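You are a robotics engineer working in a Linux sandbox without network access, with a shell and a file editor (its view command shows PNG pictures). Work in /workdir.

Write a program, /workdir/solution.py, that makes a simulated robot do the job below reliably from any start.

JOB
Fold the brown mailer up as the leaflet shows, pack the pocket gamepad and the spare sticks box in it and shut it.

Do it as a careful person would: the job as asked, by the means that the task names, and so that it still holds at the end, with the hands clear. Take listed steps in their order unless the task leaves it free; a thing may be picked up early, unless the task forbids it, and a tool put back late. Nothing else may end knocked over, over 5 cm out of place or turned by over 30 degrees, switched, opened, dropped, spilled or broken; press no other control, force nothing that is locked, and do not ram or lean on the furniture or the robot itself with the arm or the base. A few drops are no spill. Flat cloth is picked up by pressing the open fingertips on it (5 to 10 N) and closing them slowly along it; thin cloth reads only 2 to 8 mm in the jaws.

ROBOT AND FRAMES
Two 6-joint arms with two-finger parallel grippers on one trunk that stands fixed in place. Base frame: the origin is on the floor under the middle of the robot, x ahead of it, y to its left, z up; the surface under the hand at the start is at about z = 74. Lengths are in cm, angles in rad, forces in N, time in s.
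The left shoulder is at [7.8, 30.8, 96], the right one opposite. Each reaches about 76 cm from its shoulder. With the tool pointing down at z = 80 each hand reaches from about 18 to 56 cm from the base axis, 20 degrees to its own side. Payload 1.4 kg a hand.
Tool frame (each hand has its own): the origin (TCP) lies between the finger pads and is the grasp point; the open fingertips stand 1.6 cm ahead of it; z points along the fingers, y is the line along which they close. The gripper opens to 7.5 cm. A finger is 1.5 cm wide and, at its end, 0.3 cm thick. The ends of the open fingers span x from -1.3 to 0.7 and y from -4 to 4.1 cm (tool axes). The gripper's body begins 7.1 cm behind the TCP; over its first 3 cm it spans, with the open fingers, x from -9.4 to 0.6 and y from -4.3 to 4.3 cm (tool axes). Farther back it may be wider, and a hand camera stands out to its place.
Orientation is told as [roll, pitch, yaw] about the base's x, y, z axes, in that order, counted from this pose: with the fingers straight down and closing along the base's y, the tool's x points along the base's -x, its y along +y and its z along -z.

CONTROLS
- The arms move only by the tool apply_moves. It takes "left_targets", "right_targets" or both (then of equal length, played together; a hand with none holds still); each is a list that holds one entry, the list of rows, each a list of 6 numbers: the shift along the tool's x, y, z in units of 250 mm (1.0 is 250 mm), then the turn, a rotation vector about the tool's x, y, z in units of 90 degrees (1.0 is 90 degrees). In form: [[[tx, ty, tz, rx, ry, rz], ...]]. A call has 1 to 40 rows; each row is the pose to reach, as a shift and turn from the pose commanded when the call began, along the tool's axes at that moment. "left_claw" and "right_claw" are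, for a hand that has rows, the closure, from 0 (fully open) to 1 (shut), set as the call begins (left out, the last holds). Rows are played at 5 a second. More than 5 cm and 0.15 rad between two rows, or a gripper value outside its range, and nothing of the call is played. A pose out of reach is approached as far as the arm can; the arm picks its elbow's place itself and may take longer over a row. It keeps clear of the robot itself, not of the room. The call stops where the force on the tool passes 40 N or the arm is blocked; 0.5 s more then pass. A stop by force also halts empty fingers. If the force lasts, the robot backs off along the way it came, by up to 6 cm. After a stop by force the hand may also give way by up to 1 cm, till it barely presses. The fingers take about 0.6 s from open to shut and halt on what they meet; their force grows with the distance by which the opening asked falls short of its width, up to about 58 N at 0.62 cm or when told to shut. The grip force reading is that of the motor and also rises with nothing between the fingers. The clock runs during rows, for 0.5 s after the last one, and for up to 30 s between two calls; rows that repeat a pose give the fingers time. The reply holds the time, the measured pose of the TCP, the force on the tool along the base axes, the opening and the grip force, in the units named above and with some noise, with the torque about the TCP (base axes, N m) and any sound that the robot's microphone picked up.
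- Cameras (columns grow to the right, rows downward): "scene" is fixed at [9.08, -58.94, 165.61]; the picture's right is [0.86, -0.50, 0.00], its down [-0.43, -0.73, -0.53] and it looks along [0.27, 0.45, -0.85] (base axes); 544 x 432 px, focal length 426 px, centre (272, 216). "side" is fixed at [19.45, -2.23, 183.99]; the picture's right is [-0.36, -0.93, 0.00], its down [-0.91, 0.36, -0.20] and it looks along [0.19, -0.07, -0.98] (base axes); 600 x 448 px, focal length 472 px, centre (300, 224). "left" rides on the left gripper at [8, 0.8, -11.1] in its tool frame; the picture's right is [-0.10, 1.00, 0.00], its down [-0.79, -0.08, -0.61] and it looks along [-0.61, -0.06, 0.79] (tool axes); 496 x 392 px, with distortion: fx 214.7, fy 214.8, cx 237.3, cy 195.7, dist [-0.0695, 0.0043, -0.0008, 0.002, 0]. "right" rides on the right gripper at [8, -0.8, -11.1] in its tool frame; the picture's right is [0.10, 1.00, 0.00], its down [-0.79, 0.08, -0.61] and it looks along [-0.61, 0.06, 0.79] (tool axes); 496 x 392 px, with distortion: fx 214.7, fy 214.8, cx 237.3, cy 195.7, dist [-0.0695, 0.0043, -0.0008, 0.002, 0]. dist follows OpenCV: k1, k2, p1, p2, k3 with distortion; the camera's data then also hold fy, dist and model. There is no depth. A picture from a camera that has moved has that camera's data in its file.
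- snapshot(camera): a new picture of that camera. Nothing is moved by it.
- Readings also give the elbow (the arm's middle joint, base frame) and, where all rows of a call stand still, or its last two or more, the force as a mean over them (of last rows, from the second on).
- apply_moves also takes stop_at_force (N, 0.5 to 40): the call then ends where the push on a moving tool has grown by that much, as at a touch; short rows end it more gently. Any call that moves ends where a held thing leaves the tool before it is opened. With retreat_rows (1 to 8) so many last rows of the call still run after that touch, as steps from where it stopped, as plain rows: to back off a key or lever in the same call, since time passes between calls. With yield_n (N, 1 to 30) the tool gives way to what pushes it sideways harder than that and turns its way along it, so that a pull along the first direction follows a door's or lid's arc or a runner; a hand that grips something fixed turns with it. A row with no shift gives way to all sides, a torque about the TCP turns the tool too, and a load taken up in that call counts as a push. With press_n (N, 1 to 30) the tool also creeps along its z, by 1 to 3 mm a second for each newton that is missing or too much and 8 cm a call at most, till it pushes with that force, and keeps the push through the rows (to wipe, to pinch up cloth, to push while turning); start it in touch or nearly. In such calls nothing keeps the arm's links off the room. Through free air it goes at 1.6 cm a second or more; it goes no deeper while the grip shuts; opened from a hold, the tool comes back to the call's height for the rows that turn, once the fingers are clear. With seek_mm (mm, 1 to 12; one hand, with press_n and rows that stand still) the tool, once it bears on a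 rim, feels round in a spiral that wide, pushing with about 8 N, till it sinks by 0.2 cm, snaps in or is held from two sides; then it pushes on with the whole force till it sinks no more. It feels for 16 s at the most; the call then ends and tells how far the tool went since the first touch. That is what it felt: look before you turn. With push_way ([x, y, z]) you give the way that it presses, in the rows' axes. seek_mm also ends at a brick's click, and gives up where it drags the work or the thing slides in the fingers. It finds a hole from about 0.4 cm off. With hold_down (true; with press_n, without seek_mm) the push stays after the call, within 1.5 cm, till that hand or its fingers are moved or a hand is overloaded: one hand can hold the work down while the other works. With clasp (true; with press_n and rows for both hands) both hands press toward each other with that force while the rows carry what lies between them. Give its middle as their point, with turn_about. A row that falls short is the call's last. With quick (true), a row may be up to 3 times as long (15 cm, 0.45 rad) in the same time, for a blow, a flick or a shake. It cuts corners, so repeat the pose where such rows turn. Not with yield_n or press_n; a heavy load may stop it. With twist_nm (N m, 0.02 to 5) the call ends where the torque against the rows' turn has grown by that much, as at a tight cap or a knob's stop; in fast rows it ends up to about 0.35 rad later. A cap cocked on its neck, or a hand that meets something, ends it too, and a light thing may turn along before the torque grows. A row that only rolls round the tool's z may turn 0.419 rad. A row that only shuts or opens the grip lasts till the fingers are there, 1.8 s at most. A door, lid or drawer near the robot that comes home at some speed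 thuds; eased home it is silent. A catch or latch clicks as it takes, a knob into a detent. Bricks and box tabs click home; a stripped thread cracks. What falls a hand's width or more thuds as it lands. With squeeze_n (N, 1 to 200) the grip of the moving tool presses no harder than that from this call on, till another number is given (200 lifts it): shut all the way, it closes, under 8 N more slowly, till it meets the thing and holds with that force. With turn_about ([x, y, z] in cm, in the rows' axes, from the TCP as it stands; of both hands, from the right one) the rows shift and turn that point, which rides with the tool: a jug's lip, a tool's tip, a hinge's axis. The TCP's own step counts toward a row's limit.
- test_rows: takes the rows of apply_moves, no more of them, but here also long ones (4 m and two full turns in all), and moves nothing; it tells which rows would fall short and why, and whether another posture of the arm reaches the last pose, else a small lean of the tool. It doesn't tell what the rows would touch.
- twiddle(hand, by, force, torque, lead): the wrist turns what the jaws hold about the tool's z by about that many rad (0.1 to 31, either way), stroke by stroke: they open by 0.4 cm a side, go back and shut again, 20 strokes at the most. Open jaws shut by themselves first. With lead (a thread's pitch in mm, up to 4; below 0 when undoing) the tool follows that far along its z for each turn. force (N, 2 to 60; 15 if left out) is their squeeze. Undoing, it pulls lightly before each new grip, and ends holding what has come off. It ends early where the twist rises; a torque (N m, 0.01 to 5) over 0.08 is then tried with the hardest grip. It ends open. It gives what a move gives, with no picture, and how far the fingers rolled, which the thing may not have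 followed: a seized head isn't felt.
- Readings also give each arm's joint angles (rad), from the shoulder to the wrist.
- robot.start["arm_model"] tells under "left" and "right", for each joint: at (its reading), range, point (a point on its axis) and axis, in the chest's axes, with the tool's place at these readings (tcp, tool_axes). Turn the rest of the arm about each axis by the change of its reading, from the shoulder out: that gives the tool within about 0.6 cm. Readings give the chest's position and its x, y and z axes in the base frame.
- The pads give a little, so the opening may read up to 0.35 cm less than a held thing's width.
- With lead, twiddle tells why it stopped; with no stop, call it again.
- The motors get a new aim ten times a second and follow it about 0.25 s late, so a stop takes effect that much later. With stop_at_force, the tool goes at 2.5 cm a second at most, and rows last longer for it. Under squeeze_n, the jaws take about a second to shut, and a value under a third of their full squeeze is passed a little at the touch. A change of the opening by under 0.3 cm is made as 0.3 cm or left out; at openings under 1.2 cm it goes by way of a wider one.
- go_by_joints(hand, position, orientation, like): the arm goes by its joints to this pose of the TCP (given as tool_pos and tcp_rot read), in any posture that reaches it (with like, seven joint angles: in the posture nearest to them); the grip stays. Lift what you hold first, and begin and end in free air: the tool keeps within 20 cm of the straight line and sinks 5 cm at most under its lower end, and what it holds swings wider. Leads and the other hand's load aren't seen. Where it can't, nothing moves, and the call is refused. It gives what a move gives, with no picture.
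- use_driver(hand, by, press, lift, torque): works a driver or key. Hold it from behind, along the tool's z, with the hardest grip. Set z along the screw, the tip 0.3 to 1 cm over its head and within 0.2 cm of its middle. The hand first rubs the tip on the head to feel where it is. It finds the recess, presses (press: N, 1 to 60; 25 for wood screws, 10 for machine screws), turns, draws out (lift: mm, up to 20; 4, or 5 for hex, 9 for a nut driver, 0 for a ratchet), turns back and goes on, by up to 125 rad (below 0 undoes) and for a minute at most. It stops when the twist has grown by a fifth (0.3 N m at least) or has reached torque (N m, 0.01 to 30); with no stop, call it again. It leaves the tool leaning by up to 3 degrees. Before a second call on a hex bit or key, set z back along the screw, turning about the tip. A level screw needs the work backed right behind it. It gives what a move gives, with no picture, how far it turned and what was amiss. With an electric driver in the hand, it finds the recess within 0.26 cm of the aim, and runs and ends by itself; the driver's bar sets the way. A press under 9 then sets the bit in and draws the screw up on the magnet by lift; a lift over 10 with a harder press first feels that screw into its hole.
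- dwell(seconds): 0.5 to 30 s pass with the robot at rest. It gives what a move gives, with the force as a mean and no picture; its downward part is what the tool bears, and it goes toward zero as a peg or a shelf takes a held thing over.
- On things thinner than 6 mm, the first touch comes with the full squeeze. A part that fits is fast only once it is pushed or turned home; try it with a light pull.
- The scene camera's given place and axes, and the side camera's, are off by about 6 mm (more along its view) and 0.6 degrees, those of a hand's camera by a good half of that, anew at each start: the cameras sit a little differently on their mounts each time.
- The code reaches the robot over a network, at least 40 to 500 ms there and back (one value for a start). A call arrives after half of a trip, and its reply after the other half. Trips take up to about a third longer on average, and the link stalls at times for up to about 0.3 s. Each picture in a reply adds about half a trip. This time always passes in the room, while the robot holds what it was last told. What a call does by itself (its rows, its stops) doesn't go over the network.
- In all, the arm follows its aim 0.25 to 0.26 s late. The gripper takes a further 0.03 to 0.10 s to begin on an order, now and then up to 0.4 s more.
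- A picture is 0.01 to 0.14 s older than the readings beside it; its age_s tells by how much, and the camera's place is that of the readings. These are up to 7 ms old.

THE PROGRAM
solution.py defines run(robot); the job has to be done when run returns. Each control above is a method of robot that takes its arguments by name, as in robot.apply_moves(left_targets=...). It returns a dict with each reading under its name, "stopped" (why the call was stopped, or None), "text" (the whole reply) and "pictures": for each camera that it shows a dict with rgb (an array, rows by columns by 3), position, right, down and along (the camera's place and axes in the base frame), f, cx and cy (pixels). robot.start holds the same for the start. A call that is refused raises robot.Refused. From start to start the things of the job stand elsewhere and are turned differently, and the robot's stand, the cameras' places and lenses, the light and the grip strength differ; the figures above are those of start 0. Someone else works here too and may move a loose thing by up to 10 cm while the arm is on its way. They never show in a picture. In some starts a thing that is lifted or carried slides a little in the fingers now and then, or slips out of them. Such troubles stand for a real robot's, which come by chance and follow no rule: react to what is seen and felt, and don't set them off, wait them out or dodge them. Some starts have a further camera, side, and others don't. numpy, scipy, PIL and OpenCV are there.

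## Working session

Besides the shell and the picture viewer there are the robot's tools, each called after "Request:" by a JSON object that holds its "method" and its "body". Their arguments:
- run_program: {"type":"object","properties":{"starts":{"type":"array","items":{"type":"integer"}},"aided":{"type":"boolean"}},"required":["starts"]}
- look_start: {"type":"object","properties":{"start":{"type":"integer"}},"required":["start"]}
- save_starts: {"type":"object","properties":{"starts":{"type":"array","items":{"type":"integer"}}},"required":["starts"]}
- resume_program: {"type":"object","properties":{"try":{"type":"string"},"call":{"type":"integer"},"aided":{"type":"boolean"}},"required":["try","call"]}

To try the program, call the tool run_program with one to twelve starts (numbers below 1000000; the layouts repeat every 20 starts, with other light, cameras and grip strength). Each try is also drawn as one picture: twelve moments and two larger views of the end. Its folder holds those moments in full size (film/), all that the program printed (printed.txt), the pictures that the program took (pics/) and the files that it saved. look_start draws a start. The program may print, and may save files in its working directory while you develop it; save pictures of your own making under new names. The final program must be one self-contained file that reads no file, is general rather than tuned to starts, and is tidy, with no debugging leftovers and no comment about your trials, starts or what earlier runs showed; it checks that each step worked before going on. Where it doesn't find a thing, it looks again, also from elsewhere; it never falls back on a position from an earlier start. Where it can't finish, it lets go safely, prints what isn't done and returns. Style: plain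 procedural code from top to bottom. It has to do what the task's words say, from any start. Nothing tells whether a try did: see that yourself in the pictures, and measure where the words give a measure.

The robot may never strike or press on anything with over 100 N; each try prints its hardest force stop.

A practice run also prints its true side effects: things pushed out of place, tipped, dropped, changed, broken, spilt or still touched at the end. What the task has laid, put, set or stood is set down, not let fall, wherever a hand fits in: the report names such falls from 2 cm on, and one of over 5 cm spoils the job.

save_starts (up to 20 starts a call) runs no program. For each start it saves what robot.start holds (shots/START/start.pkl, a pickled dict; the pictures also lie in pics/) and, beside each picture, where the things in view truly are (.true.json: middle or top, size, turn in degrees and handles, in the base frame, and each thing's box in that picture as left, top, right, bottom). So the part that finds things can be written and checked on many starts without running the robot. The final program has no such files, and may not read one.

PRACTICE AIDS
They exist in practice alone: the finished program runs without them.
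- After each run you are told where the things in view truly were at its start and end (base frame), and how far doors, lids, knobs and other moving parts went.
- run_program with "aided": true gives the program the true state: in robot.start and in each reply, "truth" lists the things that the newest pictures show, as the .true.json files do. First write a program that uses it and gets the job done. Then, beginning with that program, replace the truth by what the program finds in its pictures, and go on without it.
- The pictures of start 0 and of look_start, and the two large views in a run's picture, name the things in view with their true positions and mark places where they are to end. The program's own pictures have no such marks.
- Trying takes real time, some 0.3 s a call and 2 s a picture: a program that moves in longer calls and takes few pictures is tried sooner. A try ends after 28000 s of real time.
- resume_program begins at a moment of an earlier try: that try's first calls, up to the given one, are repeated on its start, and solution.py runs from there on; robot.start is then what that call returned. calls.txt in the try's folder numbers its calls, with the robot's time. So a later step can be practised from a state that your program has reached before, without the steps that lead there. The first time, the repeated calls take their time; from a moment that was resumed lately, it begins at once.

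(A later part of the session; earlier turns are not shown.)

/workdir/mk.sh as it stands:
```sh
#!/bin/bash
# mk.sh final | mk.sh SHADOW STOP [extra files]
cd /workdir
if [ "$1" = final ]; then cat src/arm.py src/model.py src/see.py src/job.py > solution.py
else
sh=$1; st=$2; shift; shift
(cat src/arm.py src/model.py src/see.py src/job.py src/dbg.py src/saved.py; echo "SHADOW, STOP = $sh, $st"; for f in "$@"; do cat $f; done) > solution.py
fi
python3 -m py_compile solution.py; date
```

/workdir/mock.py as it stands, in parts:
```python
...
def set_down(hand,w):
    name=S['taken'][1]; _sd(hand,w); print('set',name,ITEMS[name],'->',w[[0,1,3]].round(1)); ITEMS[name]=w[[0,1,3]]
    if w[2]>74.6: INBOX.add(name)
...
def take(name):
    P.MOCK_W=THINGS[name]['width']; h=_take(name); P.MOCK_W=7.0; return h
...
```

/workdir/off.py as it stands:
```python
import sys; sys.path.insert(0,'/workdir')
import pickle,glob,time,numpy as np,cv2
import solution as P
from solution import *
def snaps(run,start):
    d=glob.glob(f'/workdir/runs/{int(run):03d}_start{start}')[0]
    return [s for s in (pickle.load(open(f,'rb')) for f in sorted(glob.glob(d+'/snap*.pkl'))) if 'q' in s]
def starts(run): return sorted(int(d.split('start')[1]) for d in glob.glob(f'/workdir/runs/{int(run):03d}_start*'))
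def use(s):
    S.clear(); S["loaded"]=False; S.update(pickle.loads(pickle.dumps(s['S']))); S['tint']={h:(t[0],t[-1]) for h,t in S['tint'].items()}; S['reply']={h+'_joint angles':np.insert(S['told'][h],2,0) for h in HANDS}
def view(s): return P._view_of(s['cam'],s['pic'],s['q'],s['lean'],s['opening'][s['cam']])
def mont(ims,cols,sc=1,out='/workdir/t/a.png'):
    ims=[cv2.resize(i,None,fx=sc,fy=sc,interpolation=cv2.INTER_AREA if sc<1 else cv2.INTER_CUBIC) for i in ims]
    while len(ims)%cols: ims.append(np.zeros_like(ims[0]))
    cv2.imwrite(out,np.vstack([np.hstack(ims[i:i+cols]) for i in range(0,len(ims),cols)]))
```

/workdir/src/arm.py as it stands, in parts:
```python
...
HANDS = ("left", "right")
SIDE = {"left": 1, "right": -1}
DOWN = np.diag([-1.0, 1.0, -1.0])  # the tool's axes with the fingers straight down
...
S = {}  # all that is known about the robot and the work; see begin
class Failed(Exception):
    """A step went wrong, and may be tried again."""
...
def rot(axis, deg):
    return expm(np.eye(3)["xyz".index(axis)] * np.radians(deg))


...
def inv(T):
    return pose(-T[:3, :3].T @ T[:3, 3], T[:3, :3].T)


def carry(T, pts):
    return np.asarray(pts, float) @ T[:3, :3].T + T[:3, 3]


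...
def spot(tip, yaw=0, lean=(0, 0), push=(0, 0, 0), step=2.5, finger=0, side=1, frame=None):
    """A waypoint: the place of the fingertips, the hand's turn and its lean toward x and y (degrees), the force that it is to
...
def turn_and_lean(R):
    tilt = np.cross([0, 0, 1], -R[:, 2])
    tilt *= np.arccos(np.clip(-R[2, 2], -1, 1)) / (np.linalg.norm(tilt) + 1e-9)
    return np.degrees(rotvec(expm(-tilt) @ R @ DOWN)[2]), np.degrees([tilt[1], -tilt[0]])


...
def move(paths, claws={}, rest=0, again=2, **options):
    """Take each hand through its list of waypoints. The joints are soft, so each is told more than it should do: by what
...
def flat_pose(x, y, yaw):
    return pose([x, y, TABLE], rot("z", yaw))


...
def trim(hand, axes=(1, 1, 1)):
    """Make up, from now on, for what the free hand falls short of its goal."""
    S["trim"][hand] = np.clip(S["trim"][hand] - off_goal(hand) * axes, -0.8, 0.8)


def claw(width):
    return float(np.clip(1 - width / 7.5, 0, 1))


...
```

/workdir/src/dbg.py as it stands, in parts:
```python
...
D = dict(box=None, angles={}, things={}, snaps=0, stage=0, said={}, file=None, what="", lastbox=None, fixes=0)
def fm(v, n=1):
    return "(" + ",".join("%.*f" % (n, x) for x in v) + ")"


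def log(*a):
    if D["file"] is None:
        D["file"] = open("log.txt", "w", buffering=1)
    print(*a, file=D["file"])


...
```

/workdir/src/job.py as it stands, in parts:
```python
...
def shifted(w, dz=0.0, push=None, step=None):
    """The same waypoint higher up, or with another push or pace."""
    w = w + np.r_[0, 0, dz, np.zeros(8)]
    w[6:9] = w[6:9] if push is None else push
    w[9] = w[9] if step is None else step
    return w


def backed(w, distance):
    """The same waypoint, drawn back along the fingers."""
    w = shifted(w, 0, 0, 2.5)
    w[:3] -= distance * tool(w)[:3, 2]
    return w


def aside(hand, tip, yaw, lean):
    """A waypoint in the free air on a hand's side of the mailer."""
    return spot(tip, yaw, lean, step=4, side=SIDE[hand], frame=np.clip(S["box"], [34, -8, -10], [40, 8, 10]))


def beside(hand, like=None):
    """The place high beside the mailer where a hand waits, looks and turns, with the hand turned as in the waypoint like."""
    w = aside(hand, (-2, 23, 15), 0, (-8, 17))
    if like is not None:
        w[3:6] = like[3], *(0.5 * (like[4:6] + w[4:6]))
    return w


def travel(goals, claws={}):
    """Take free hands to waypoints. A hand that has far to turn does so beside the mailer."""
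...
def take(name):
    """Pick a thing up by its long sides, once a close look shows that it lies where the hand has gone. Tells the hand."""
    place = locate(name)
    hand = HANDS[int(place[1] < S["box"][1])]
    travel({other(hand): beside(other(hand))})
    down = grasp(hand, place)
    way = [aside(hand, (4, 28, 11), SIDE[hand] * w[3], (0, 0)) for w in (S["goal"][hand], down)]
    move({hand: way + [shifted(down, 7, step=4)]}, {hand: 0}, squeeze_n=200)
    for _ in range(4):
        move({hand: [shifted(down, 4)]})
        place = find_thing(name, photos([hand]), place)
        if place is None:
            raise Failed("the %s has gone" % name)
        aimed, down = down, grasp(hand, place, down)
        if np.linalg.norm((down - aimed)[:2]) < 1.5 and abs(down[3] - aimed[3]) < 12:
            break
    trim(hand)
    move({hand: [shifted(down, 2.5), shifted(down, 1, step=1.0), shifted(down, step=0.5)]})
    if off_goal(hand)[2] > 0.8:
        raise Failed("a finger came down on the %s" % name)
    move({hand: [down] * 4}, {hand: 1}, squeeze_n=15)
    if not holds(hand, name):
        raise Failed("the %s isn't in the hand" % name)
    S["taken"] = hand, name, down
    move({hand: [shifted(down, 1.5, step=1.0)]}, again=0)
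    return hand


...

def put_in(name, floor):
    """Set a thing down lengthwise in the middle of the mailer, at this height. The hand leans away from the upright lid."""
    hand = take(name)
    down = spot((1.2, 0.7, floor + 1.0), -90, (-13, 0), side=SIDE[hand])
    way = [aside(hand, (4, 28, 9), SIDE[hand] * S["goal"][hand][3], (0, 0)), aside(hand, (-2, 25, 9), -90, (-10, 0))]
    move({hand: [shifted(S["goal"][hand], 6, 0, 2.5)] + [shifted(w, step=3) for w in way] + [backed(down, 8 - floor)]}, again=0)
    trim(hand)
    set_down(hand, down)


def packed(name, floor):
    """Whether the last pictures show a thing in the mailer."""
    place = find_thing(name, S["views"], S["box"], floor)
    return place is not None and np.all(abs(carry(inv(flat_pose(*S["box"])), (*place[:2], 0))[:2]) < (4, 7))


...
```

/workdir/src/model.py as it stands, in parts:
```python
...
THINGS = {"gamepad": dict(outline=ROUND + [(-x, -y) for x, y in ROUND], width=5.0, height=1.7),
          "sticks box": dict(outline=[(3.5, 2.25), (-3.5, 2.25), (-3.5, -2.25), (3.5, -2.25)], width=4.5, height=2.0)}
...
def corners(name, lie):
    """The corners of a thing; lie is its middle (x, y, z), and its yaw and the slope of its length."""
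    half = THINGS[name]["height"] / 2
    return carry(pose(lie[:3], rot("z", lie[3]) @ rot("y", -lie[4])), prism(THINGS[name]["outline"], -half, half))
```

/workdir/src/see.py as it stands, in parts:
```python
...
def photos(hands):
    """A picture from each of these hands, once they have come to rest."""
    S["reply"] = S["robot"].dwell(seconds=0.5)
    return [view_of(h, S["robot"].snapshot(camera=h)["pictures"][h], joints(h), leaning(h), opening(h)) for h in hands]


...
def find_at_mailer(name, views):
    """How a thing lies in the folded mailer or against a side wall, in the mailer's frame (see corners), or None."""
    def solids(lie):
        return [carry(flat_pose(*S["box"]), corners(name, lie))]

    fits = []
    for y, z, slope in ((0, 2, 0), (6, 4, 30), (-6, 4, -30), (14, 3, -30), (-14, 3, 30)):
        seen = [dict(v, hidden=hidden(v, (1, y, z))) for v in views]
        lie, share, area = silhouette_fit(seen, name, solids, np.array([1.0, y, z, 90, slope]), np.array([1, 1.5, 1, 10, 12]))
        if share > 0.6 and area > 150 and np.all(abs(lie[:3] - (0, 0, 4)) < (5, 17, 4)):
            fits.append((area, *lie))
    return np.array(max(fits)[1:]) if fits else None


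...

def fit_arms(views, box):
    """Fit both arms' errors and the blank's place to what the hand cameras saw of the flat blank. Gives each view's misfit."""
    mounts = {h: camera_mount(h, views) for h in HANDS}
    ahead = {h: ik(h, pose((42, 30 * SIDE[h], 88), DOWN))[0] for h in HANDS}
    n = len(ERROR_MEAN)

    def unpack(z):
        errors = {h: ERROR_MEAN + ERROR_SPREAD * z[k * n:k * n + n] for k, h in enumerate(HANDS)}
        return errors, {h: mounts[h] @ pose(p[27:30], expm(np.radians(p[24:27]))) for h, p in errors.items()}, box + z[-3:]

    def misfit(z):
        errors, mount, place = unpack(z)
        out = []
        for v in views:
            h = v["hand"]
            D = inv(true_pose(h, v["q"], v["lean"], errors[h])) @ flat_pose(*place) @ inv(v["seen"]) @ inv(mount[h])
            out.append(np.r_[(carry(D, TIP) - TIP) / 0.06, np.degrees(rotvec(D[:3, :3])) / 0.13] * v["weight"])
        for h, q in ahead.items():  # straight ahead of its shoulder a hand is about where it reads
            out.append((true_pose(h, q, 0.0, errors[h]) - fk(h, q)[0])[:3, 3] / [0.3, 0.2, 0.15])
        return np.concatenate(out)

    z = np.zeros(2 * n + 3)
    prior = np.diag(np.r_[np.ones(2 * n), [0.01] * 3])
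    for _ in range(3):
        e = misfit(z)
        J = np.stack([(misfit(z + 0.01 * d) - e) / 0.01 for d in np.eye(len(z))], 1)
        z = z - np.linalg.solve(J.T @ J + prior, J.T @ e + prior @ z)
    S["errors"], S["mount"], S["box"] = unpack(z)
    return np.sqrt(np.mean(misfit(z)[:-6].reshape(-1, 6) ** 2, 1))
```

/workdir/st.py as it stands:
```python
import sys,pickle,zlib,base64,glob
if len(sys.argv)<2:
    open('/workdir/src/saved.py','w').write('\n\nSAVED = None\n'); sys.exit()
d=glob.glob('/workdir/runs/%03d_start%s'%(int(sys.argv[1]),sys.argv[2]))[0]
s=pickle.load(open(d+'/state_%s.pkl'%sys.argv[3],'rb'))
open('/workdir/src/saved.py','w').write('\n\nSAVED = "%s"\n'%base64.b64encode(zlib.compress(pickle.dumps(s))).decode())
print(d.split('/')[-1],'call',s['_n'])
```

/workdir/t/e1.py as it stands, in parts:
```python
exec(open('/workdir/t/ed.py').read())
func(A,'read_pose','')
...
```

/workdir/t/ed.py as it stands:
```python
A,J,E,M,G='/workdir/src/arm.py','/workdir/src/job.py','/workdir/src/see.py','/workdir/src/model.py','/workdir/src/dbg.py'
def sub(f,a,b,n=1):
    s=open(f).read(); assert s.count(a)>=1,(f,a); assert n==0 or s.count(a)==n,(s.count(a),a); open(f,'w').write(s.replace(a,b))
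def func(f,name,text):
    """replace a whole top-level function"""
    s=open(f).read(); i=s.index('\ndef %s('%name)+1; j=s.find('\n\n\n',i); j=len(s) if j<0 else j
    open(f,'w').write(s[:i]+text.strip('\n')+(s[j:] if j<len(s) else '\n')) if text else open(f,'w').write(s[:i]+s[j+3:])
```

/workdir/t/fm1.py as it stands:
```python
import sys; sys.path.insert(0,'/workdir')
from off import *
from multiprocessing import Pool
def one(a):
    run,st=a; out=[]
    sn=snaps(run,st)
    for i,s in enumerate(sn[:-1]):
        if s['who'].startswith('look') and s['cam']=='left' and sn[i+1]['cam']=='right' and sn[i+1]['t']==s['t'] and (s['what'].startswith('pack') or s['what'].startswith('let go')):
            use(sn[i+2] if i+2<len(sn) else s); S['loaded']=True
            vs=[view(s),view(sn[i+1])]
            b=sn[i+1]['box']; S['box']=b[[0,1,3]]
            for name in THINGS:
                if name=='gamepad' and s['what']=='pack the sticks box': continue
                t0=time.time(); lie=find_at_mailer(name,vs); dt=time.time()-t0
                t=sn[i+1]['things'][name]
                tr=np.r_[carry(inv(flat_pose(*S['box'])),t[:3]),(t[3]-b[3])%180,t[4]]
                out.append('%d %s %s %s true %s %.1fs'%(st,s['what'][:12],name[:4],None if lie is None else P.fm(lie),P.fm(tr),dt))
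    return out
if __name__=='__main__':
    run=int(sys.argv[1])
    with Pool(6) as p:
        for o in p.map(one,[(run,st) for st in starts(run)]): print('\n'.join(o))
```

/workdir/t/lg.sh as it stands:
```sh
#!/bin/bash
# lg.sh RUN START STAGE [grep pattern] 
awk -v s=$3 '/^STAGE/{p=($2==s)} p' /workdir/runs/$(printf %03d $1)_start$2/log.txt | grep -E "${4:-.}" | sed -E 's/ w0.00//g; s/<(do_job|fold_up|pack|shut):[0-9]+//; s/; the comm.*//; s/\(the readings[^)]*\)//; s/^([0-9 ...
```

```bash
cd /workdir && python3 - <<'E'
exec(open('/workdir/t/ed.py').read())
sub(J,'''            break
    trim(hand)
    move({hand: [shifted(down, 2.5), shifted(down, 1, step=1.0), shifted(down, step=0.5)]})
''','''            break
    pick_up(hand, name, down)
    return hand


def take_fallen(name, lie):
    """Pick up a thing that has fallen into the mailer or against it, with the hand sloping as the thing does. Tells the hand."""
    length = rot("z", lie[3]) @ rot("y", -lie[4]) @ [1, 0, 0]
    hand = HANDS[int((length[1] * length[2] if abs(lie[4]) > 15 else -lie[1]) > 0)]
    x, y, z = -SIDE[hand] * np.sign(length[1]) * length
    R = rot("y", -6) @ rot("z", np.degrees(np.arctan2(y, x))) @ rot("y", -np.clip(np.degrees(np.arcsin(z)), -38, 38)) @ DOWN
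    down = spot((lie[0], lie[1], max(lie[2] - 0.35, 0.8)), *turn_and_lean(R))
    travel({hand: aside(hand, (-2, 23, 12), -90, (-8, 10))}, {hand: claw(THINGS[name]["width"] + 1.6)})
    move({hand: [shifted(down, 12 - lie[2]), shifted(down, 4)]}, squeeze_n=200)
    pick_up(hand, name, down)
    return hand


def pick_up(hand, name, down):
    """Come down astride a thing, grip it and lift it a little."""
    trim(hand)
    move({hand: [shifted(down, 2.5), shifted(down, 1, step=1.0), shifted(down, step=0.5)]})
''')
sub(J,'''    move({hand: [shifted(down, 1.5, step=1.0)]}, again=0)
    return hand
''','''    move({hand: [shifted(down, 1.5, step=1.0)]}, again=0)
''')
func(J,'put_in','''
def put_in(name, floor):
    """Set a thing down lengthwise in the middle of the mailer, at this height. The hand leans away from the upright lid."""
    if S["lie"] is None:
        hand = take(name)
        way = [shifted(S["goal"][hand], 6, 0, 2.5), aside(hand, (4, 28, 9), SIDE[hand] * S["goal"][hand][3], (0, 0)),
               aside(hand, (-2, 25, 9), -90, (-10, 0)), spot((0.5, 15, 9), -90, (-13, 0), side=SIDE[hand])]
    else:
        hand = take_fallen(name, S["lie"])
        way = [shifted(S["goal"][hand], 9 - S["lie"][2])]
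    down = spot((1.2, 0.7, floor + 1.0), -90, (-13, 0), side=SIDE[hand])
    move({hand: [shifted(w, step=3) for w in way] + [shifted(backed(down, 3), 5 - floor)]}, again=0)
    trim(hand)
    set_down(hand, down)
''')
func(J,'packed','''
def packed(name):
    """Whether a thing lies in the mailer, clear of the lid and its flaps. A doubt is settled by a look from the front."""
    def stowed():
        S["lie"] = find_at_mailer(name, S["views"])
        return S["lie"] is not None and np.all(abs(corners(name, S["lie"]) - (1, 0, 2)) < (5.8, 8.3, 3.7))

    if not stowed() and S["lie"] is not None:
        hand = HANDS[int(S["lie"][1] < 0)]
        travel({hand: spot((-4, S["lie"][1], 13), 0, (-15, 0))}, {hand: 0})
        S["views"] += photos([hand])
        travel({hand: beside(hand)})
    return stowed()
''')
sub(J,'packed(name, floor)','packed(name)')
sub(E,'''            fits.append((area, *lie))''','''            fits.append((area * (1 - abs(lie[4]) / 400), *lie))''')
sub(G,'''def fit_arms(views, box):''','''_find_at_mailer = find_at_mailer


def find_at_mailer(name, views):
    lie = _find_at_mailer(name, views)
    t, b = D["things"].get(name), D["box"]
    log("  LIE", name, [v["n"] for v in views], None if lie is None else fm(lie),
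        "" if t is None else "true " + fm(np.r_[carry(inv(flat_pose(*S["box"])), t[:3]), (t[3] - S["box"][2]) % 180, t[4]]))
    return lie


def fit_arms(views, box):''')
E
cat > t/x_drop.py <<'E'


DROPS = {"gamepad": [12.0, 8.0, 5.0, 3.0], "sticks box": [10.5, 7.5, 4.5]}
_put_in = put_in


def put_in(name, floor):
    if not DROPS[name]:
        return _put_in(name, floor)
    if S["lie"] is None:
        hand = take(name)
        way = [shifted(S["goal"][hand], 6, 0, 2.5), aside(hand, (4, 28, 9), SIDE[hand] * S["goal"][hand][3], (0, 0)),
               aside(hand, (-2, 25, 9), -90, (-10, 0))]
    else:
        hand = take_fallen(name, S["lie"])
        way = [shifted(S["goal"][hand], 9 - S["lie"][2])]
    move({hand: [shifted(w, step=3) for w in way] + [spot((0.5, DROPS[name].pop(0), 9), -90, (-13, 0), side=SIDE[hand])]}, again=0)
    move({hand: [S["goal"][hand]] * 3}, {hand: claw(THINGS[name]["width"] + 0.6)})
    S["taken"] = None
    raise Failed("test drop")
E
python3 st.py 77 21 15; ./mk.sh 0 99 t/x_drop.py; OMP_NUM_THREADS=1 python3 t/fm1.py 77 | grep "pack the sti"
```

```text
077_start21 call 366
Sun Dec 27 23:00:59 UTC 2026multiprocessing.pool.RemoteTraceback: 
"""
Traceback (most recent call last):
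  File "/workdir/t/fm1.py", line 14, in one
    t0=time.time(); lie=find_at_mailer(name,vs); dt=time.time()-t0
                        ~~~~~~~~~~~~~~^^^^^^^^^
  File "/workdir/solution.py", line 1632, in find_at_mailer
    log("  LIE", name, [v["n"] for v in views], None if lie is None else fm(lie),
                        ~^^^^^
KeyError: 'n'
"""

The above exception was the direct cause of the following exception:

Traceback (most recent call last):
  File "/workdir/t/fm1.py", line 22, in <module>
    for o in p.map(one,[(run,st) for st in starts(run)]): print('\n'.join(o))
             ~~~~~^^^^^^^^^^^^^^^^^^^^^^^^^^^^^^^^^^^^^^
KeyError: 'n'
```

```bash
cd /workdir && sed -i 's/lie=find_at_mailer/lie=P._find_at_mailer/' t/fm1.py && OMP_NUM_THREADS=1 python3 t/fm1.py 77 | grep "pack the sti"
```

```text
21 pack the sti stic (1.8,-1.6,2.8,91.9,6.0) true (1.4,-0.9,3.0,88.0,3.0) 0.7s
23 pack the sti stic (1.5,-1.4,2.6,90.1,4.4) true (1.2,-0.8,3.0,90.0,2.0) 1.2s
24 pack the sti stic (1.9,-1.4,2.8,92.5,3.0) true (1.5,-0.9,2.9,90.0,2.0) 0.9s
26 pack the sti stic (1.5,-1.6,3.0,88.7,0.7) true (1.3,-1.1,3.0,89.0,3.0) 1.3s
28 pack the sti stic (1.2,-1.6,2.8,89.4,3.0) true (1.0,-1.1,3.0,90.0,3.0) 1.2s
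30 pack the sti stic None true (10.6,-24.4,1.0,82.0,0.0) 1.3s
30 pack the sti stic (1.8,-1.6,2.5,91.9,5.3) true (1.4,-1.0,3.0,90.0,3.0) 1.2s
31 pack the sti stic (1.8,-2.4,2.4,92.4,3.7) true (1.2,-1.3,3.0,91.0,3.0) 1.4s
32 pack the sti stic (1.4,-1.0,3.6,88.7,-9.0) true (1.3,-0.4,3.0,91.0,0.0) 1.3s
33 pack the sti stic (1.4,-1.7,2.7,92.5,5.3) true (1.1,-1.2,3.0,89.0,3.0) 0.9s
34 pack the sti stic (1.8,-1.4,2.7,93.1,6.0) true (1.2,-0.9,3.0,89.0,3.0) 0.5s
38 pack the sti stic (1.6,-1.8,2.6,92.6,6.0) true (1.2,-1.2,3.0,90.0,3.0) 0.3s
39 pack the sti stic (1.5,-1.7,2.6,90.0,6.0) true (1.2,-0.9,3.0,88.0,3.0) 0.3s
```

Request:
{"method": "resume_program", "body": {"try": "077_start21", "call": 366, "aided": true}}

```text
start 21: the program ran to its end; ended at 945 s after 193 calls; force stops 0; side effects: none; picture: runs/079_start21/film.png
truly, at the start (base frame, cm): brown mailer middle [38.1, -2.0, 74.1], turned -115.0 degrees; pocket gamepad middle [49.6, 25.4, 74.8], turned -104.0 degrees; brown mailer inside top [38.4, -2.2, 74.3], turned -115.0 degrees; spare sticks box middle [53.9, -32.0, 75.0], turned -121.0 degrees; brown mailer front wall middle [30.1, 1.7, 74.1], turned to 0.0 degrees (shut 90.0, open 0.0); brown mailer left front ear middle [35.4, 12.5, 74.1], turned to -0.0 degrees (shut 90.0, open 0.0); battery cell middle [51.3, -49.4, 74.9], turned -90.0 degrees; brown mailer left outer wall middle [43.6, 9.8, 74.1], turned to -0.0 degrees (shut 90.0, open 0.0); brown mailer right front ear middle [25.1, -9.2, 74.1], turned to -0.0 degrees (shut 90.0, open 0.0); battery cell middle [55.3, -49.4, 74.9], turned -90.0 degrees; brown mailer left wall top middle [45.1, 12.9, 74.1], turned to 0.0 degrees (shut 90.0, open 0.0); inner parts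 tray middle [56.5, -49.4, 74.4], turned -90.0 degrees; lower shell middle [53.0, -67.0, 75.8], turned -90.0 degrees; brown mailer left inner wall middle [46.6, 16.0, 74.1], turned to 0.0 degrees (shut 90.0, open 0.0); speaker middle [58.7, -49.4, 74.9], turned -90.0 degrees; brown mailer right outer wall middle [32.5, -13.8, 74.1], turned to -0.0 degrees (shut 90.0, open 0.0)
truly, at the end (base frame, cm): brown mailer middle [33.3, -8.8, 80.4], turned -67.0 degrees; pocket gamepad middle [37.2, 12.8, 74.8], turned -93.0 degrees; brown mailer inside top [33.5, -8.8, 80.0], turned -67.0 degrees; spare sticks box middle [53.9, -32.0, 75.0], turned -121.0 degrees; brown mailer right front ear middle [39.9, -16.6, 83.0], turned to 89.5 degrees (shut 90.0, open 0.0); brown mailer right outer wall middle [40.1, -16.7, 79.8], turned to 89.6 degrees (shut 90.0, open 0.0); brown mailer left front ear middle [32.5, 0.9, 84.1], turned to 89.5 degrees (shut 90.0, open 0.0); brown mailer right inner wall middle [39.9, -16.0, 79.8], turned to 98.8 degrees (shut 90.0, open 0.0); brown mailer left wall top middle [35.5, 2.4, 81.0], turned to 80.8 degrees (shut 90.0, open 0.0); brown mailer left outer wall middle [32.4, 1.5, 81.0], turned to 89.6 degrees (shut 90.0, open 0.0); brown mailer right wall top middle [42.9, -15.1, 79.8], turned to 80.5 degrees (shut 90.0, open 0.0); brown mailer left inner wall middle [32.8, 0.9, 80.9], turned to 98.4 degrees (shut 90.0, open 0.0); brown mailer right back ear middle [39.7, -16.2, 76.7], turned to 89.5 degrees (shut 90.0, open 0.0); brown mailer left lid wing middle [39.8, 6.2, 75.7], turned to 1.8 degrees (shut 90.0, open 0.0); brown mailer left back ear middle [32.4, 1.3, 77.8], turned to 89.5 degrees (shut 90.0, open 0.0); brown mailer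 front wall middle [36.3, -7.9, 86.0], turned to 89.5 degrees (shut 90.0, open 0.0)
truly, parts that move: brown mailer front wall turns from 90 (shut) to 0 (open) degrees: 0 at the start, 0 to 143.1 on the way, 89.5 at the end; brown mailer left front ear turns from 90 (shut) to 0 (open) degrees: -0 at the start, -17.9 to 149.1 on the way, 89.5 at the end; brown mailer left outer wall turns from 90 (shut) to 0 (open) degrees: -0 at the start, -0 to 90.6 on the way, 89.6 at the end; brown mailer right front ear turns from 90 (shut) to 0 (open) degrees: -0 at the start, -17.9 to 144.6 on the way, 89.5 at the end; brown mailer left wall top turns from 90 (shut) to 0 (open) degrees: 0 at the start, -0.8 to 92.3 on the way, 80.8 at the end; brown mailer left inner wall turns from 90 (shut) to 0 (open) degrees: 0 at the start, 0 to 111.7 on the way, 98.4 at the end; brown mailer right outer wall turns from 90 (shut) to 0 (open) degrees: -0 at the start, -0 to 90.4 on the way, 89.6 at the end; brown mailer left back ear turns from 90 (shut) to 0 (open) degrees: 0 at the start, -5.7 to 155.8 on the way, 89.5 at the end
pack the gamepad: test drop; trying again
pack the gamepad: a finger came down on the gamepad; trying again
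stage 15 re-placed
pack the gamepad: a finger came down on the gamepad; trying again
stage 15 re-placed
bring the mailer within reach: the hand hasn't got the card; trying again
bring the mailer within reach: the hand hasn't got the card; trying again
bring the mailer within reach: the hand hasn't got the card; trying again
bring the mailer within reach: the hand hasn't got the card; trying again
bring the mailer within reach: the hand hasn't got the card; trying again
bring the mailer within reach: the hand hasn't got the card; trying again
bring the mailer within reach: the hand hasn't got the card; trying again
bring the mailer within reach: the hand hasn't got the card; trying again
Stopped: couldn't bring the mailer within reach. Still to do: pack it, shut it.
```

```bash
cd /workdir && W=210 t/lg.sh 79 21 15 | head -75
```

```text
STAGE 15 pack the gamepad call 5
 LIE gamepad [0, 1] None true (13.4,29.9,.8,108.1,.0)
 LIE gamepad [0, 1] None true (13.4,29.9,.8,108.1,.0)
 TRY 1
 THING gamepad [0, 1] near=False floor=0.0 -> None true (51.4,25.9,74.8,-72.0,.0)
6 travel:771<locate:853 | l(9.9,24.9,15.0) off(0,-.1,0) F(-6,1,-1) w7.42 r(9.1,-26.1,14.9) off(.0,-.1,-.1) F(-5,-1,-2) w3.04 
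 THING gamepad [2, 3] near=False floor=0.0 -> (51.5,26.0,108.5) true (51.4,25.9,74.8,-72.0,.0)
10 travel:771<take:884 | r(-2.3,-22.0,15.0) off(-.4,0,-.0) F(5,-1,1) w3.04 
11 take:887<put_in:1717 | l(13.5,30.2,7.4) off(.0,.2,-.1) F(-6,1,-1) w7.42 
12 take:889<put_in:1717 | l(13.3,30.3,4.4) off(-.1,.3,-.1) F(2,0,0) w7.42 
 THING gamepad [4] near=True floor=0.0 -> (51.4,26.2,108.5) true (51.4,25.9,74.8,-72.0,.0)
15 pick_up:916<take:896 | l(13.4,30.1,.5) off(0,-.1,.1) F(1,1,2) w7.42 
16 pick_up:919<take:896 | l(13.4,30.0,.3) off(.0,-.2,-.1) F(0,1,2) w4.96 
17 pick_up:923<take:896 GAM(51.3,26.0,75.9,-71.0,1.0) | l(13.2,30.2,1.5) off(-.2,.0,-.5) F(5,-1,-2) w4.96 
18 put_in:1723 GAM(38.2,7.6,83.3,-90.0,13.0) back=89 front=89 | l(.4,11.8,8.7) off(-.1,-.2,-.3) F(-1,1,-1) w4.96 
19 put_in:1724 GAM(38.3,11.9,74.8,-90.0,.0) | l(.4,11.7,8.8) off(-.1,-.3,-.2) F(-3,2,1) w5.57 
20 let_go:796<withdraw:1391 | l(.5,11.4,9.0) off(.0,-.3,0) F(0,3,0) w7.07 
21 let_go:797<withdraw:1391 | l(-1.1,11.5,15.8) off(.0,-.3,0) F(0,0,-2) w7.07 
22 travel:771<withdraw:1392 | l(-1.3,23.0,14.8) off(-.3,.0,-.2) F(-1,0,1) w7.07 
25 travel:771<look:837 | l(-1.4,23.0,14.8) off(-.3,0,-.2) F(2,1,0) w7.07 r(-2.3,-22.1,14.9) off(-.3,-.1,-.1) F(-2,0,0) w3.04 
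 LOOK [5, 6] share 0.98 box (38.0,-4.1,-.5) err (.07,.06,-.48) lid=1/1
 LIE gamepad [5, 6] (.0,16.6,1.0,66.8,-43.6) true (.2,16.0,.8,90.5,.0)
29 travel:771<packed:989 | l(-4.0,16.3,13.1) off(0,-.3,.1) F(-3,3,0) w7.46 
32 travel:771<packed:991 | l(-1.3,23.0,14.8) off(-.1,.0,-.2) F(-4,1,-1) w7.46 
 LIE gamepad [5, 6, 7] (.1,15.9,.7,88.7,-2.3) true (.2,16.0,.8,90.5,.0)
 TRY 2
33 travel:771<take_fallen:907 | l(-1.2,23.0,11.9) off(0,.0,-.1) F(0,0,2) w6.56 
34 take_fallen:908<put_in:1721 BOX(38.0,-4.4,-1.0,2.0) err(0,.3,.5) lid=2 | l(1.5,14.8,5.9) off(1.4,-1.1,1.1) F(-1,2,4) w6.56 
35 pick_up:916<take_fallen:909 BOX(38.2,-4.5,-1.0,12.0) err(-.2,.4,.5) lid=11 wingL=-3 | l(3.9,13.2,4.4) off(3.8,-2.7,3.6) F(-4,3,12) w6.56 
36 let_go:796<withdraw:1391 BOX(40.5,-5.0,-7.0,.0) err(-2.5,.9,6.5) wingL=-1 | l(2.6,14.3,1.9) off(-.6,.6,1.1) F(-3,1,10) w7.46 
37 let_go:797<withdraw:1391 lid=1 | l(1.8,14.9,7.0) off(-.7,.9,-.8) F(2,-1,-1) w7.46 
38 travel:771<withdraw:1392 | l(-1.3,22.9,14.8) off(-.1,-.1,-.2) F(0,-0,2) w7.46 
41 travel:771<look:837 | l(-1.3,23.1,14.8) off(-.1,.1,-.2) F(-1,0,-1) w7.46 r(-2.0,-22.0,15.0) off(-.1,.1,0) F(-1,0,-0) w3.04 
 LOOK [8, 9] share 0.98 box (40.6,-5.0,-6.5) err (.09,.04,.55) lid=0/1
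 LIE gamepad [8, 9] None true (-4.2,16.5,.8,96.5,.0)
 LIE gamepad [8, 9] None true (-4.2,16.5,.8,96.5,.0)
 TRY 3
 NESTED bring the mailer within reach (40.6,-5.0,-6.5)
45 travel:771<take_hold:1152 | l(5.2,16.1,17.0) off(-.2,.2,-.2) F(-7,0,-1) w7.46 
46 take_hold:1153<hold:1173 | l(5.4,7.9,11.5) off(-.1,.1,.0) F(1,0,1) w7.46 
47 take_hold:1155<hold:1173 | l(5.5,7.7,11.4) off(0,-.0,-.1) F(-3,1,1) w1.98 
48 take_hold:1156<hold:1173 | l(5.5,7.7,11.4) off(.0,-.1,-.1) F(-3,1,0) w0.22 
49 take_hold:1159<hold:1173 | l(5.4,7.7,11.3) off(-.1,-.1,-.2) F(-4,0,6) w0.22 
50 travel:771<look:837 | r(-2.2,-22.4,14.9) off(-.1,.0,-.1) F(4,0,0) w3.04 
 LOOK [10] share 0.99 box (40.7,-4.8,-4.8) err (.21,.26,1.23) lid=-1/1
53 hold:1175<draw_back:1182 BOX(40.7,-4.7,-4.0,2.0) err(.0,-.1,-.8) | l(5.5,8.4,11.4) off(.0,.1,-.8) F(2,-1,-2) w0.22 
54 hold:1177<draw_back:1182 BOX(38.3,-3.4,1.0,.0) err(-.1,-.1,-1.0) GAM(38.1,12.7,74.8,-91.0,.0) | l(5.5,8.0,11.3) off(.0,.2,-.2) F(-1,2,9) w0.22 
55 travel:771<look:837 | r(-2.0,-23.1,14.9) off(.0,-.1,-.1) F(-3,0,0) w3.04 
 LOOK [11] share 0.98 box (38.5,-3.0,2.4) err (.15,.35,1.43) lid=-1/1
58 release:1135<draw_back:1183 | l(5.8,7.4,11.4) off(.1,.1,-.1) F(-2,1,-2) w0.22 
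59 let_go:796<release:1136 lid=2 | l(5.8,7.3,11.7) off(.1,0,.2) F(-2,0,1) w7.49 
60 let_go:797<release:1136 | l(5.9,15.3,17.2) off(.0,-.3,0) F(0,-1,-2) w7.49 
61 travel:771<release:1137 | l(-1.2,22.1,14.8) off(-.1,.0,-.2) F(5,0,0) w7.49 
62 travel:771<look:837 | l(-1.2,22.1,14.9) off(-.1,.0,-.1) F(1,0,1) w7.49 r(-1.9,-23.0,14.8) off(.1,-.1,-.2) F(-4,0,0) w3.04 
 LOOK [12, 13] share 0.98 box (38.6,-3.2,.6) err (.07,.16,-.43) lid=2/2
 THING gamepad [12, 13] near=False floor=0.0 -> None true (38.1,12.7,74.8,-91.0,.0)
66 travel:771<locate:853 | l(8.9,25.9,14.8) off(-.3,0,-.2) F(-5,0,-2) w7.49 r(9.9,-25.1,15.0) off(.2,0,-.0) F(-1,0,-1) w3.04 
 THING gamepad [14, 15] near=False floor=0.0 -> (38.2,12.7,88.6) true (38.1,12.7,74.8,-91.0,.0)
70 travel:771<take:884 | r(-1.5,-23.0,15.1) off(-.2,0,.1) F(5,-1,0) w3.04 
71 take:887<put_in:1717 BOX(37.3,-5.2,4.0,.0) err(1.3,2.0,-3.4) wingL=0 | l(-.2,16.0,7.6) off(0,.0,.1) F(-2,3,0) w7.49 
72 take:889<put_in:1717 BOX(37.3,-5.5,3.0,4.0) err(1.3,2.3,-2.4) | l(1.7,15.3,6.7) off(1.9,-.6,2.3) F(0,2,12) w7.49 
 THING gamepad [16] near=True floor=0.0 -> (38.1,12.6,89.3) true (38.1,12.7,74.8,-91.0,.0)
75 pick_up:916<take:896 BOX(29.2,-9.3,17.0,55.0) err(9.4,6.1,-16.4) GAM(37.4,12.7,74.8,-92.0,.0) | l(2.6,15.1,2.0) off(3.0,-.7,1.6) F(2,0,11) w7.46 
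76 let_go:796<withdraw:1391 BOX(29.5,-9.2,17.0,58.0) err(9.1,6.0,-16.4) | l(2.6,15.2,1.6) off(.6,-.1,1.2) F(-2,0,10) w7.49 
77 let_go:797<withdraw:1391 BOX(28.4,-9.7,20.0,48.0) err(10.2,6.5,-19.4) | l(1.4,16.1,6.8) off(-.6,.8,-.7) F(1,0,-2) w7.49 
78 travel:771<withdraw:1392 BOX(33.3,-8.8,23.0,90.0) err(5.3,5.6,-22.4) wingL=2 | l(-1.8,22.1,15.0) off(0,.1,0) F(2,0,-0) w7.49 
81 travel:771<look:837 | l(-1.8,22.1,15.0) off(-.1,.1,0) F(-1,0,0) w7.49 r(-1.5,-23.1,15.1) off(-.3,-.1,.1) F(0,0,1) w3.04 
 LOOK [17, 18] share 0.80 box (38.3,-6.0,17.8) err (5.02,2.81,-5.18) lid=62/3
 LIE gamepad [17, 18] None true (4.7,18.2,.8,69.2,.0)
 LIE gamepad [17, 18] None true (4.7,18.2,.8,69.2,.0)
 TRY 4
 NESTED bring the mailer within reach (38.3,-6.0,17.8)
85 travel:771<take_hold:1152 | l(5.3,16.1,17.1) off(-.1,.0,-.1) F(0,0,0) w7.49 
86 take_hold:1153<hold:1173 | l(5.3,7.8,11.3) off(-.2,0,-.2) F(-2,2,2) w7.49 
87 take_hold:1155<hold:1173 | l(5.6,7.7,11.5) off(.1,0,.0) F(-2,0,1) w1.95 
```

```bash
cd /workdir && cat mock.py | head -70; ls runs/079_start21/film runs/079_start21/pics | head -60
```

```text
import sys; sys.path.insert(0,'/workdir'); import plan
import os,pickle,numpy as np,io,contextlib,inspect,json,types
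P=types.ModuleType('P'); src=''.join(open('/workdir/src/%s.py'%f).read() for f in ('arm','model','see','job')); open('/tmp/mocksol.py','w').write(src)
exec(compile(src,'/tmp/mocksol.py','exec'),P.__dict__); globals().update({k:v for k,v in P.__dict__.items() if k[0]!='_'})
N=int(sys.argv[1]); 
T={}
for c in ('side','scene'):
    for t in json.load(open(f'/workdir/shots/{N}/pics/000_{c}.true.json'))['things']: T[t['name']]=t
BOX=np.array([*T['brown mailer']['centre'][:2],T['brown mailer']['yaw']+90])
ITEMS={k:np.array([*T[n]['centre'][:2],T[n]['yaw']]) for k,n in (('gamepad','pocket gamepad'),('sticks box','spare sticks box'))}
INBOX=set()
ideal={h:[] for h in HANDS}
_jf=P.joints_for
def jf(h,T,q0=None):
    q,m=_jf(h,T,q0)
    if sys._getframe(1).f_code.co_name in('move','jump'): ideal[h].append(q)
    return q,m
P.joints_for=jf
def calibrate():
    S['box']=BOX.copy(); cx=np.mean([ITEMS[k][0] for k in ITEMS]); cy=np.mean([ITEMS[k][1] for k in ITEMS])*0.5+BOX[1]*0.5+2
    S['free']=(abs(GRID[...,0]-cx+5)<22)&(abs(GRID[...,1]-cy)<40); S['table']=S['mat']=S['free']; S['views']=[]
    for h in HANDS: jump(h,beside(h))
P.calibrate=calibrate
_cp=P.choose_places
def cp():
    near,work,busy=_cp()
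    if 'W' in os.environ: work=np.array([float(v) for v in os.environ['W'].split(',')]); near[1]=work[1]
    return near,work,busy
P.choose_places=cp
P.photos=lambda hands:[]
P.find_mailer=lambda v,n:1.0
P.find_thing=lambda name,v,near=None,floor=0:(ITEMS[name].copy() if (name in INBOX)==(floor>0) else None)
_sd=P.set_down
def set_down(hand,w):
    name=S['taken'][1]; _sd(hand,w); print('set',name,ITEMS[name],'->',w[[0,1,3]].round(1)); ITEMS[name]=w[[0,1,3]]
    if w[2]>74.6: INBOX.add(name)
P.set_down=set_down
_take=P.take
def take(name):
    P.MOCK_W=THINGS[name]['width']; h=_take(name); P.MOCK_W=7.0; return h
P.take=take
P.withdraw=lambda:(_ for _ in ()).throw(RuntimeError('withdraw'))
class Mock:
    class Refused(Exception): pass
    def __init__(s):
        s.r0=pickle.load(open('/workdir/shots/12/start.pkl','rb')); s._n=1; s.t=0
        s.q={h:np.array(s.r0[h+'_joint angles'])[JOINTS] for h in HANDS}; s.open={h:7.5 for h in HANDS}; s.trace=[]; s.real=[]
        s.now=dict(s.q); s.start=dict(s.r0); s.was={h:False for h in HANDS}
    def extra(s):
        f=sys._getframe(2); who=[]
        while f and len(who)<3:
            if f.f_code.co_filename.endswith('mocksol.py') and f.f_code.co_name not in ('send','move','<listcomp>','repeat','fold','fold_up','pack','shut','run'): who.append('%s:%d'%(f.f_code.co_name,f.f_lineno))
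            f=f.f_back
        return dict(holder=S['holder'],box=np.array(S['box']),angles=dict(S['angles']),who='<'.join(who),items={k:v.copy() for k,v in ITEMS.items() if k not in INBOX and not (S['taken'] and S['taken'][1]==k)},pushing={h:np.linalg.norm(S['goal'][h][6:9])>0 or s.was[h] for h in HANDS})
    def reply(s):
        s.was={h:np.linalg.norm(S['goal'][h][6:9])>0 for h in HANDS}
        r=dict(s.r0); r.update(time_s=s.t,text='',stopped=None); s._n+=1; s.t+=0.3
        for h in HANDS: r[h+'_joint angles']=np.insert(s.now[h],2,0); r[h+'_opening']=s.open[h]
        return r
    def flush(s,ex):
        n=max(len(v) for v in ideal.values())
        for i in range(n):
            for h in HANDS:
                if i<len(ideal[h]): s.now[h]=ideal[h][i]
            s.real.append((s._n,dict(s.now),dict(s.open),ex))
        for h in HANDS: ideal[h].clear()
    def apply_moves(s,**a):
        rows={}; ex=s.extra()
        for h in HANDS:
            if h+'_claw' in a: s.open[h]=max(0.2,7.5*(1-a[h+"_claw"])) if a.get("squeeze_n",200)>100 or a[h+"_claw"]<1 else getattr(P,"MOCK_W",7.0) if 'latch' not in ex['who'] else 0.9
runs/079_start21/film:
00_0s.png
01_34s.png
02_69s.png
03_106s.png
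04_150s.png
05_216s.png
06_306s.png
07_429s.png
08_591s.png
09_694s.png
10_815s.png
11_945s.png

runs/079_start21/pics:
416_right.json
416_right.png
420_left.json
420_left.png
421_right.json
421_right.png
424_left.json
424_left.png
425_right.json
425_right.png
431_left.json
431_left.png
444_left.json
444_left.png
445_right.json
445_right.png
448_left.json
448_left.png
461_left.json
461_left.png
462_right.json
462_right.png
470_right.json
470_right.png
475_right.json
475_right.png
483_left.json
483_left.png
484_right.json
484_right.png
487_left.json
487_left.png
488_right.json
488_right.png
493_left.json
493_left.png
502_left.json
502_left.png
503_right.json
503_right.png
519_left.json
519_left.png
520_right.json
520_right.png
532_left.json
```

View /workdir/runs/079_start21/film.png

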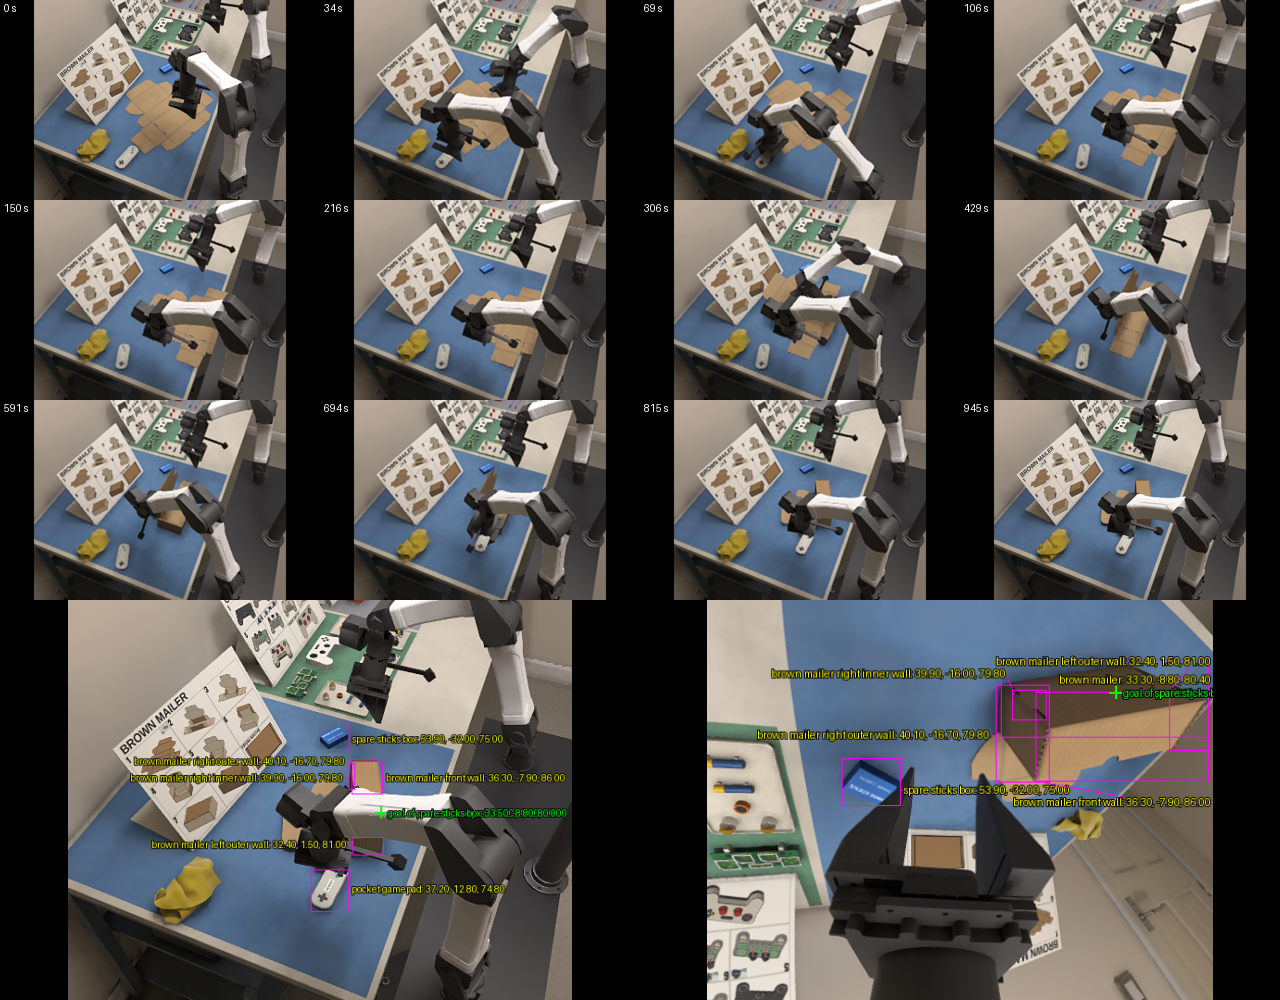

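```bash
cd /workdir && sed -n 70,140p mock.py; grep -n -i -B1 -A14 "def hand_p\|def body\|def gripper\|HAND_" plan.py | head -70; W=210 t/lg.sh 79 21 15 | sed -n '76,82p'
```

```text
            if h+'_claw' in a: s.open[h]=max(0.2,7.5*(1-a[h+"_claw"])) if a.get("squeeze_n",200)>100 or a[h+"_claw"]<1 else getattr(P,"MOCK_W",7.0) if 'latch' not in ex['who'] else 0.9
            if h+'_targets' in a:
                T0=fk(h,s.q[h])[0]; rows[h]=[]; q=s.q[h]
                for r in a[h+'_targets'][0]:
                    q,m=ik(h,T0@pose(np.array(r[:3])*25,expm(np.array(r[3:])*np.pi/2)),q); rows[h].append(q)
        for i in range(len(next(iter(rows.values())))):
            for h in rows: s.q[h]=rows[h][i]
            s.t+=0.2; s.trace.append((s._n,dict(s.q),dict(s.open),ex))
        s.t+=0.5; s.flush(ex)
        return s.reply()
    def go_by_joints(s,hand,position,orientation,like):
        ex=s.extra(); s.q[hand]=np.array(like)[JOINTS]; s.t+=1.5; s.trace.append((s._n,dict(s.q),dict(s.open),ex)); s.flush(ex); return s.reply()
    def dwell(s,seconds): s.t+=seconds; return s.reply()
P.where=lambda h:true_pose(h,joints(h))
m=Mock(); P.begin(m)
try: P.fold_up(); P.pack(); P.shut()
except Exception as e: print('EXC',repr(e),repr(e.__context__),m.real[-1][3]['who'])
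print('layout',N,'mock: time %.0f calls %d'%(m.t,m._n))
import geo,lib0
lib0.S.update(S); cards={}; bad={}
def note(key,d,*w):
    if d<bad.get(key,(9,))[0]: bad[key]=(round(float(d),1),*map(str,w))
ONLY=sys.argv[2].split(',') if len(sys.argv)>2 else ['']
for (n,q,op,ex) in m.trace[::2]:
    if not any(o in ex['who'] for o in ONLY): continue
    n=ex['who']; C={h:geo.cloud(h,q[h],op[h]) for h in HANDS}
    for h in HANDS:
        d,k=geo.trunk_gap(C[h])
        if d<1.4: note((n,h+' trunk'),d,k)
    d,a,b=geo.arm_gap(C['left'],C['right'])
    if d<1.5: note((n,'cmd arms'),d,a,b)
for n,q,op,ex in m.real:
    if not any(o in ex['who'] for o in ONLY): continue
    n=ex['who']; T={h:true_pose(h,q[h]) for h in HANDS}; C={h:geo.cloud(h,q[h],op[h],T[h]) for h in HANDS}
    key=(tuple(ex['box']),tuple(sorted(ex['angles'].items())))
    if key not in cards: lib0.S['box']=ex['box']; cards[key]=plan.card(ex['angles'])
    for h in HANDS:
        A=C[h]; z=carry(inv(T[h]),A[0])[:,2]; k=z<-1.2
        if n.split(':')[0] in ('travel','take','put_in','set_down','look','locate','hold'):
            if ex['pushing'][h] or ex['holder']==h or n.startswith('hold'): k=z<-6.5
            d,a,b=geo.arm_gap((A[0][k],A[1][k]),cards[key])
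            if d<0.7: note((n,h+' card'),d,a,b)
        for name,pl in ex['items'].items():
            if 'take' in n or 'set_down' in n: continue
            p=carry(inv(flat_pose(*pl)),A[0]); L=6 if name=='gamepad' else 3.5
            d=np.linalg.norm(np.maximum(abs(p)-[L,2.5,2],0),axis=1)
            if d.min()<1: note((n,h+' '+name),d.min(),A[1][d.argmin()])
        k=z<-3; i=np.argmin(A[0][k,2])
        if A[0][k,2][i]<75.0: note((n,h+' table'),A[0][k,2][i]-74,A[1][k][i])
for k,v in sorted(bad.items()): print('  NEAR',*k,*v)
88 take_hold:1156<hold:1173 | l(5.6,7.8,11.5) off(.1,.0,.0) F(-2,0,0) 
89 let_go:796<withdraw:1391 | l(5.7,7.8,11.5) off(.1,.0,0) F(-3,-1,-1) w1.50 
90 let_go:797<withdraw:1391 | l(5.8,13.5,15.7) off(.3,.1,.2) F(2,-2,-1) w1.50 
91 travel:771<withdraw:1392 | l(1.8,22.4,14.9) off(-.1,-.1,-.1) F(-3,0,0) w1.50 
93 let_go:796<withdraw:1391 | r(-7.5,-18.9,14.9) off(-.3,.0,-.1) F(3,-1,0) w4.54 
94 let_go:797<withdraw:1391 | r(-8.6,-20.9,21.7) off(.0,-.1,.1) F(0,0,-2) w4.54 
95 travel:771<withdraw:1392 | r(-4.8,-21.8,15.0) off(.1,-.3,0) F(-5,1,0) w4.54 
```

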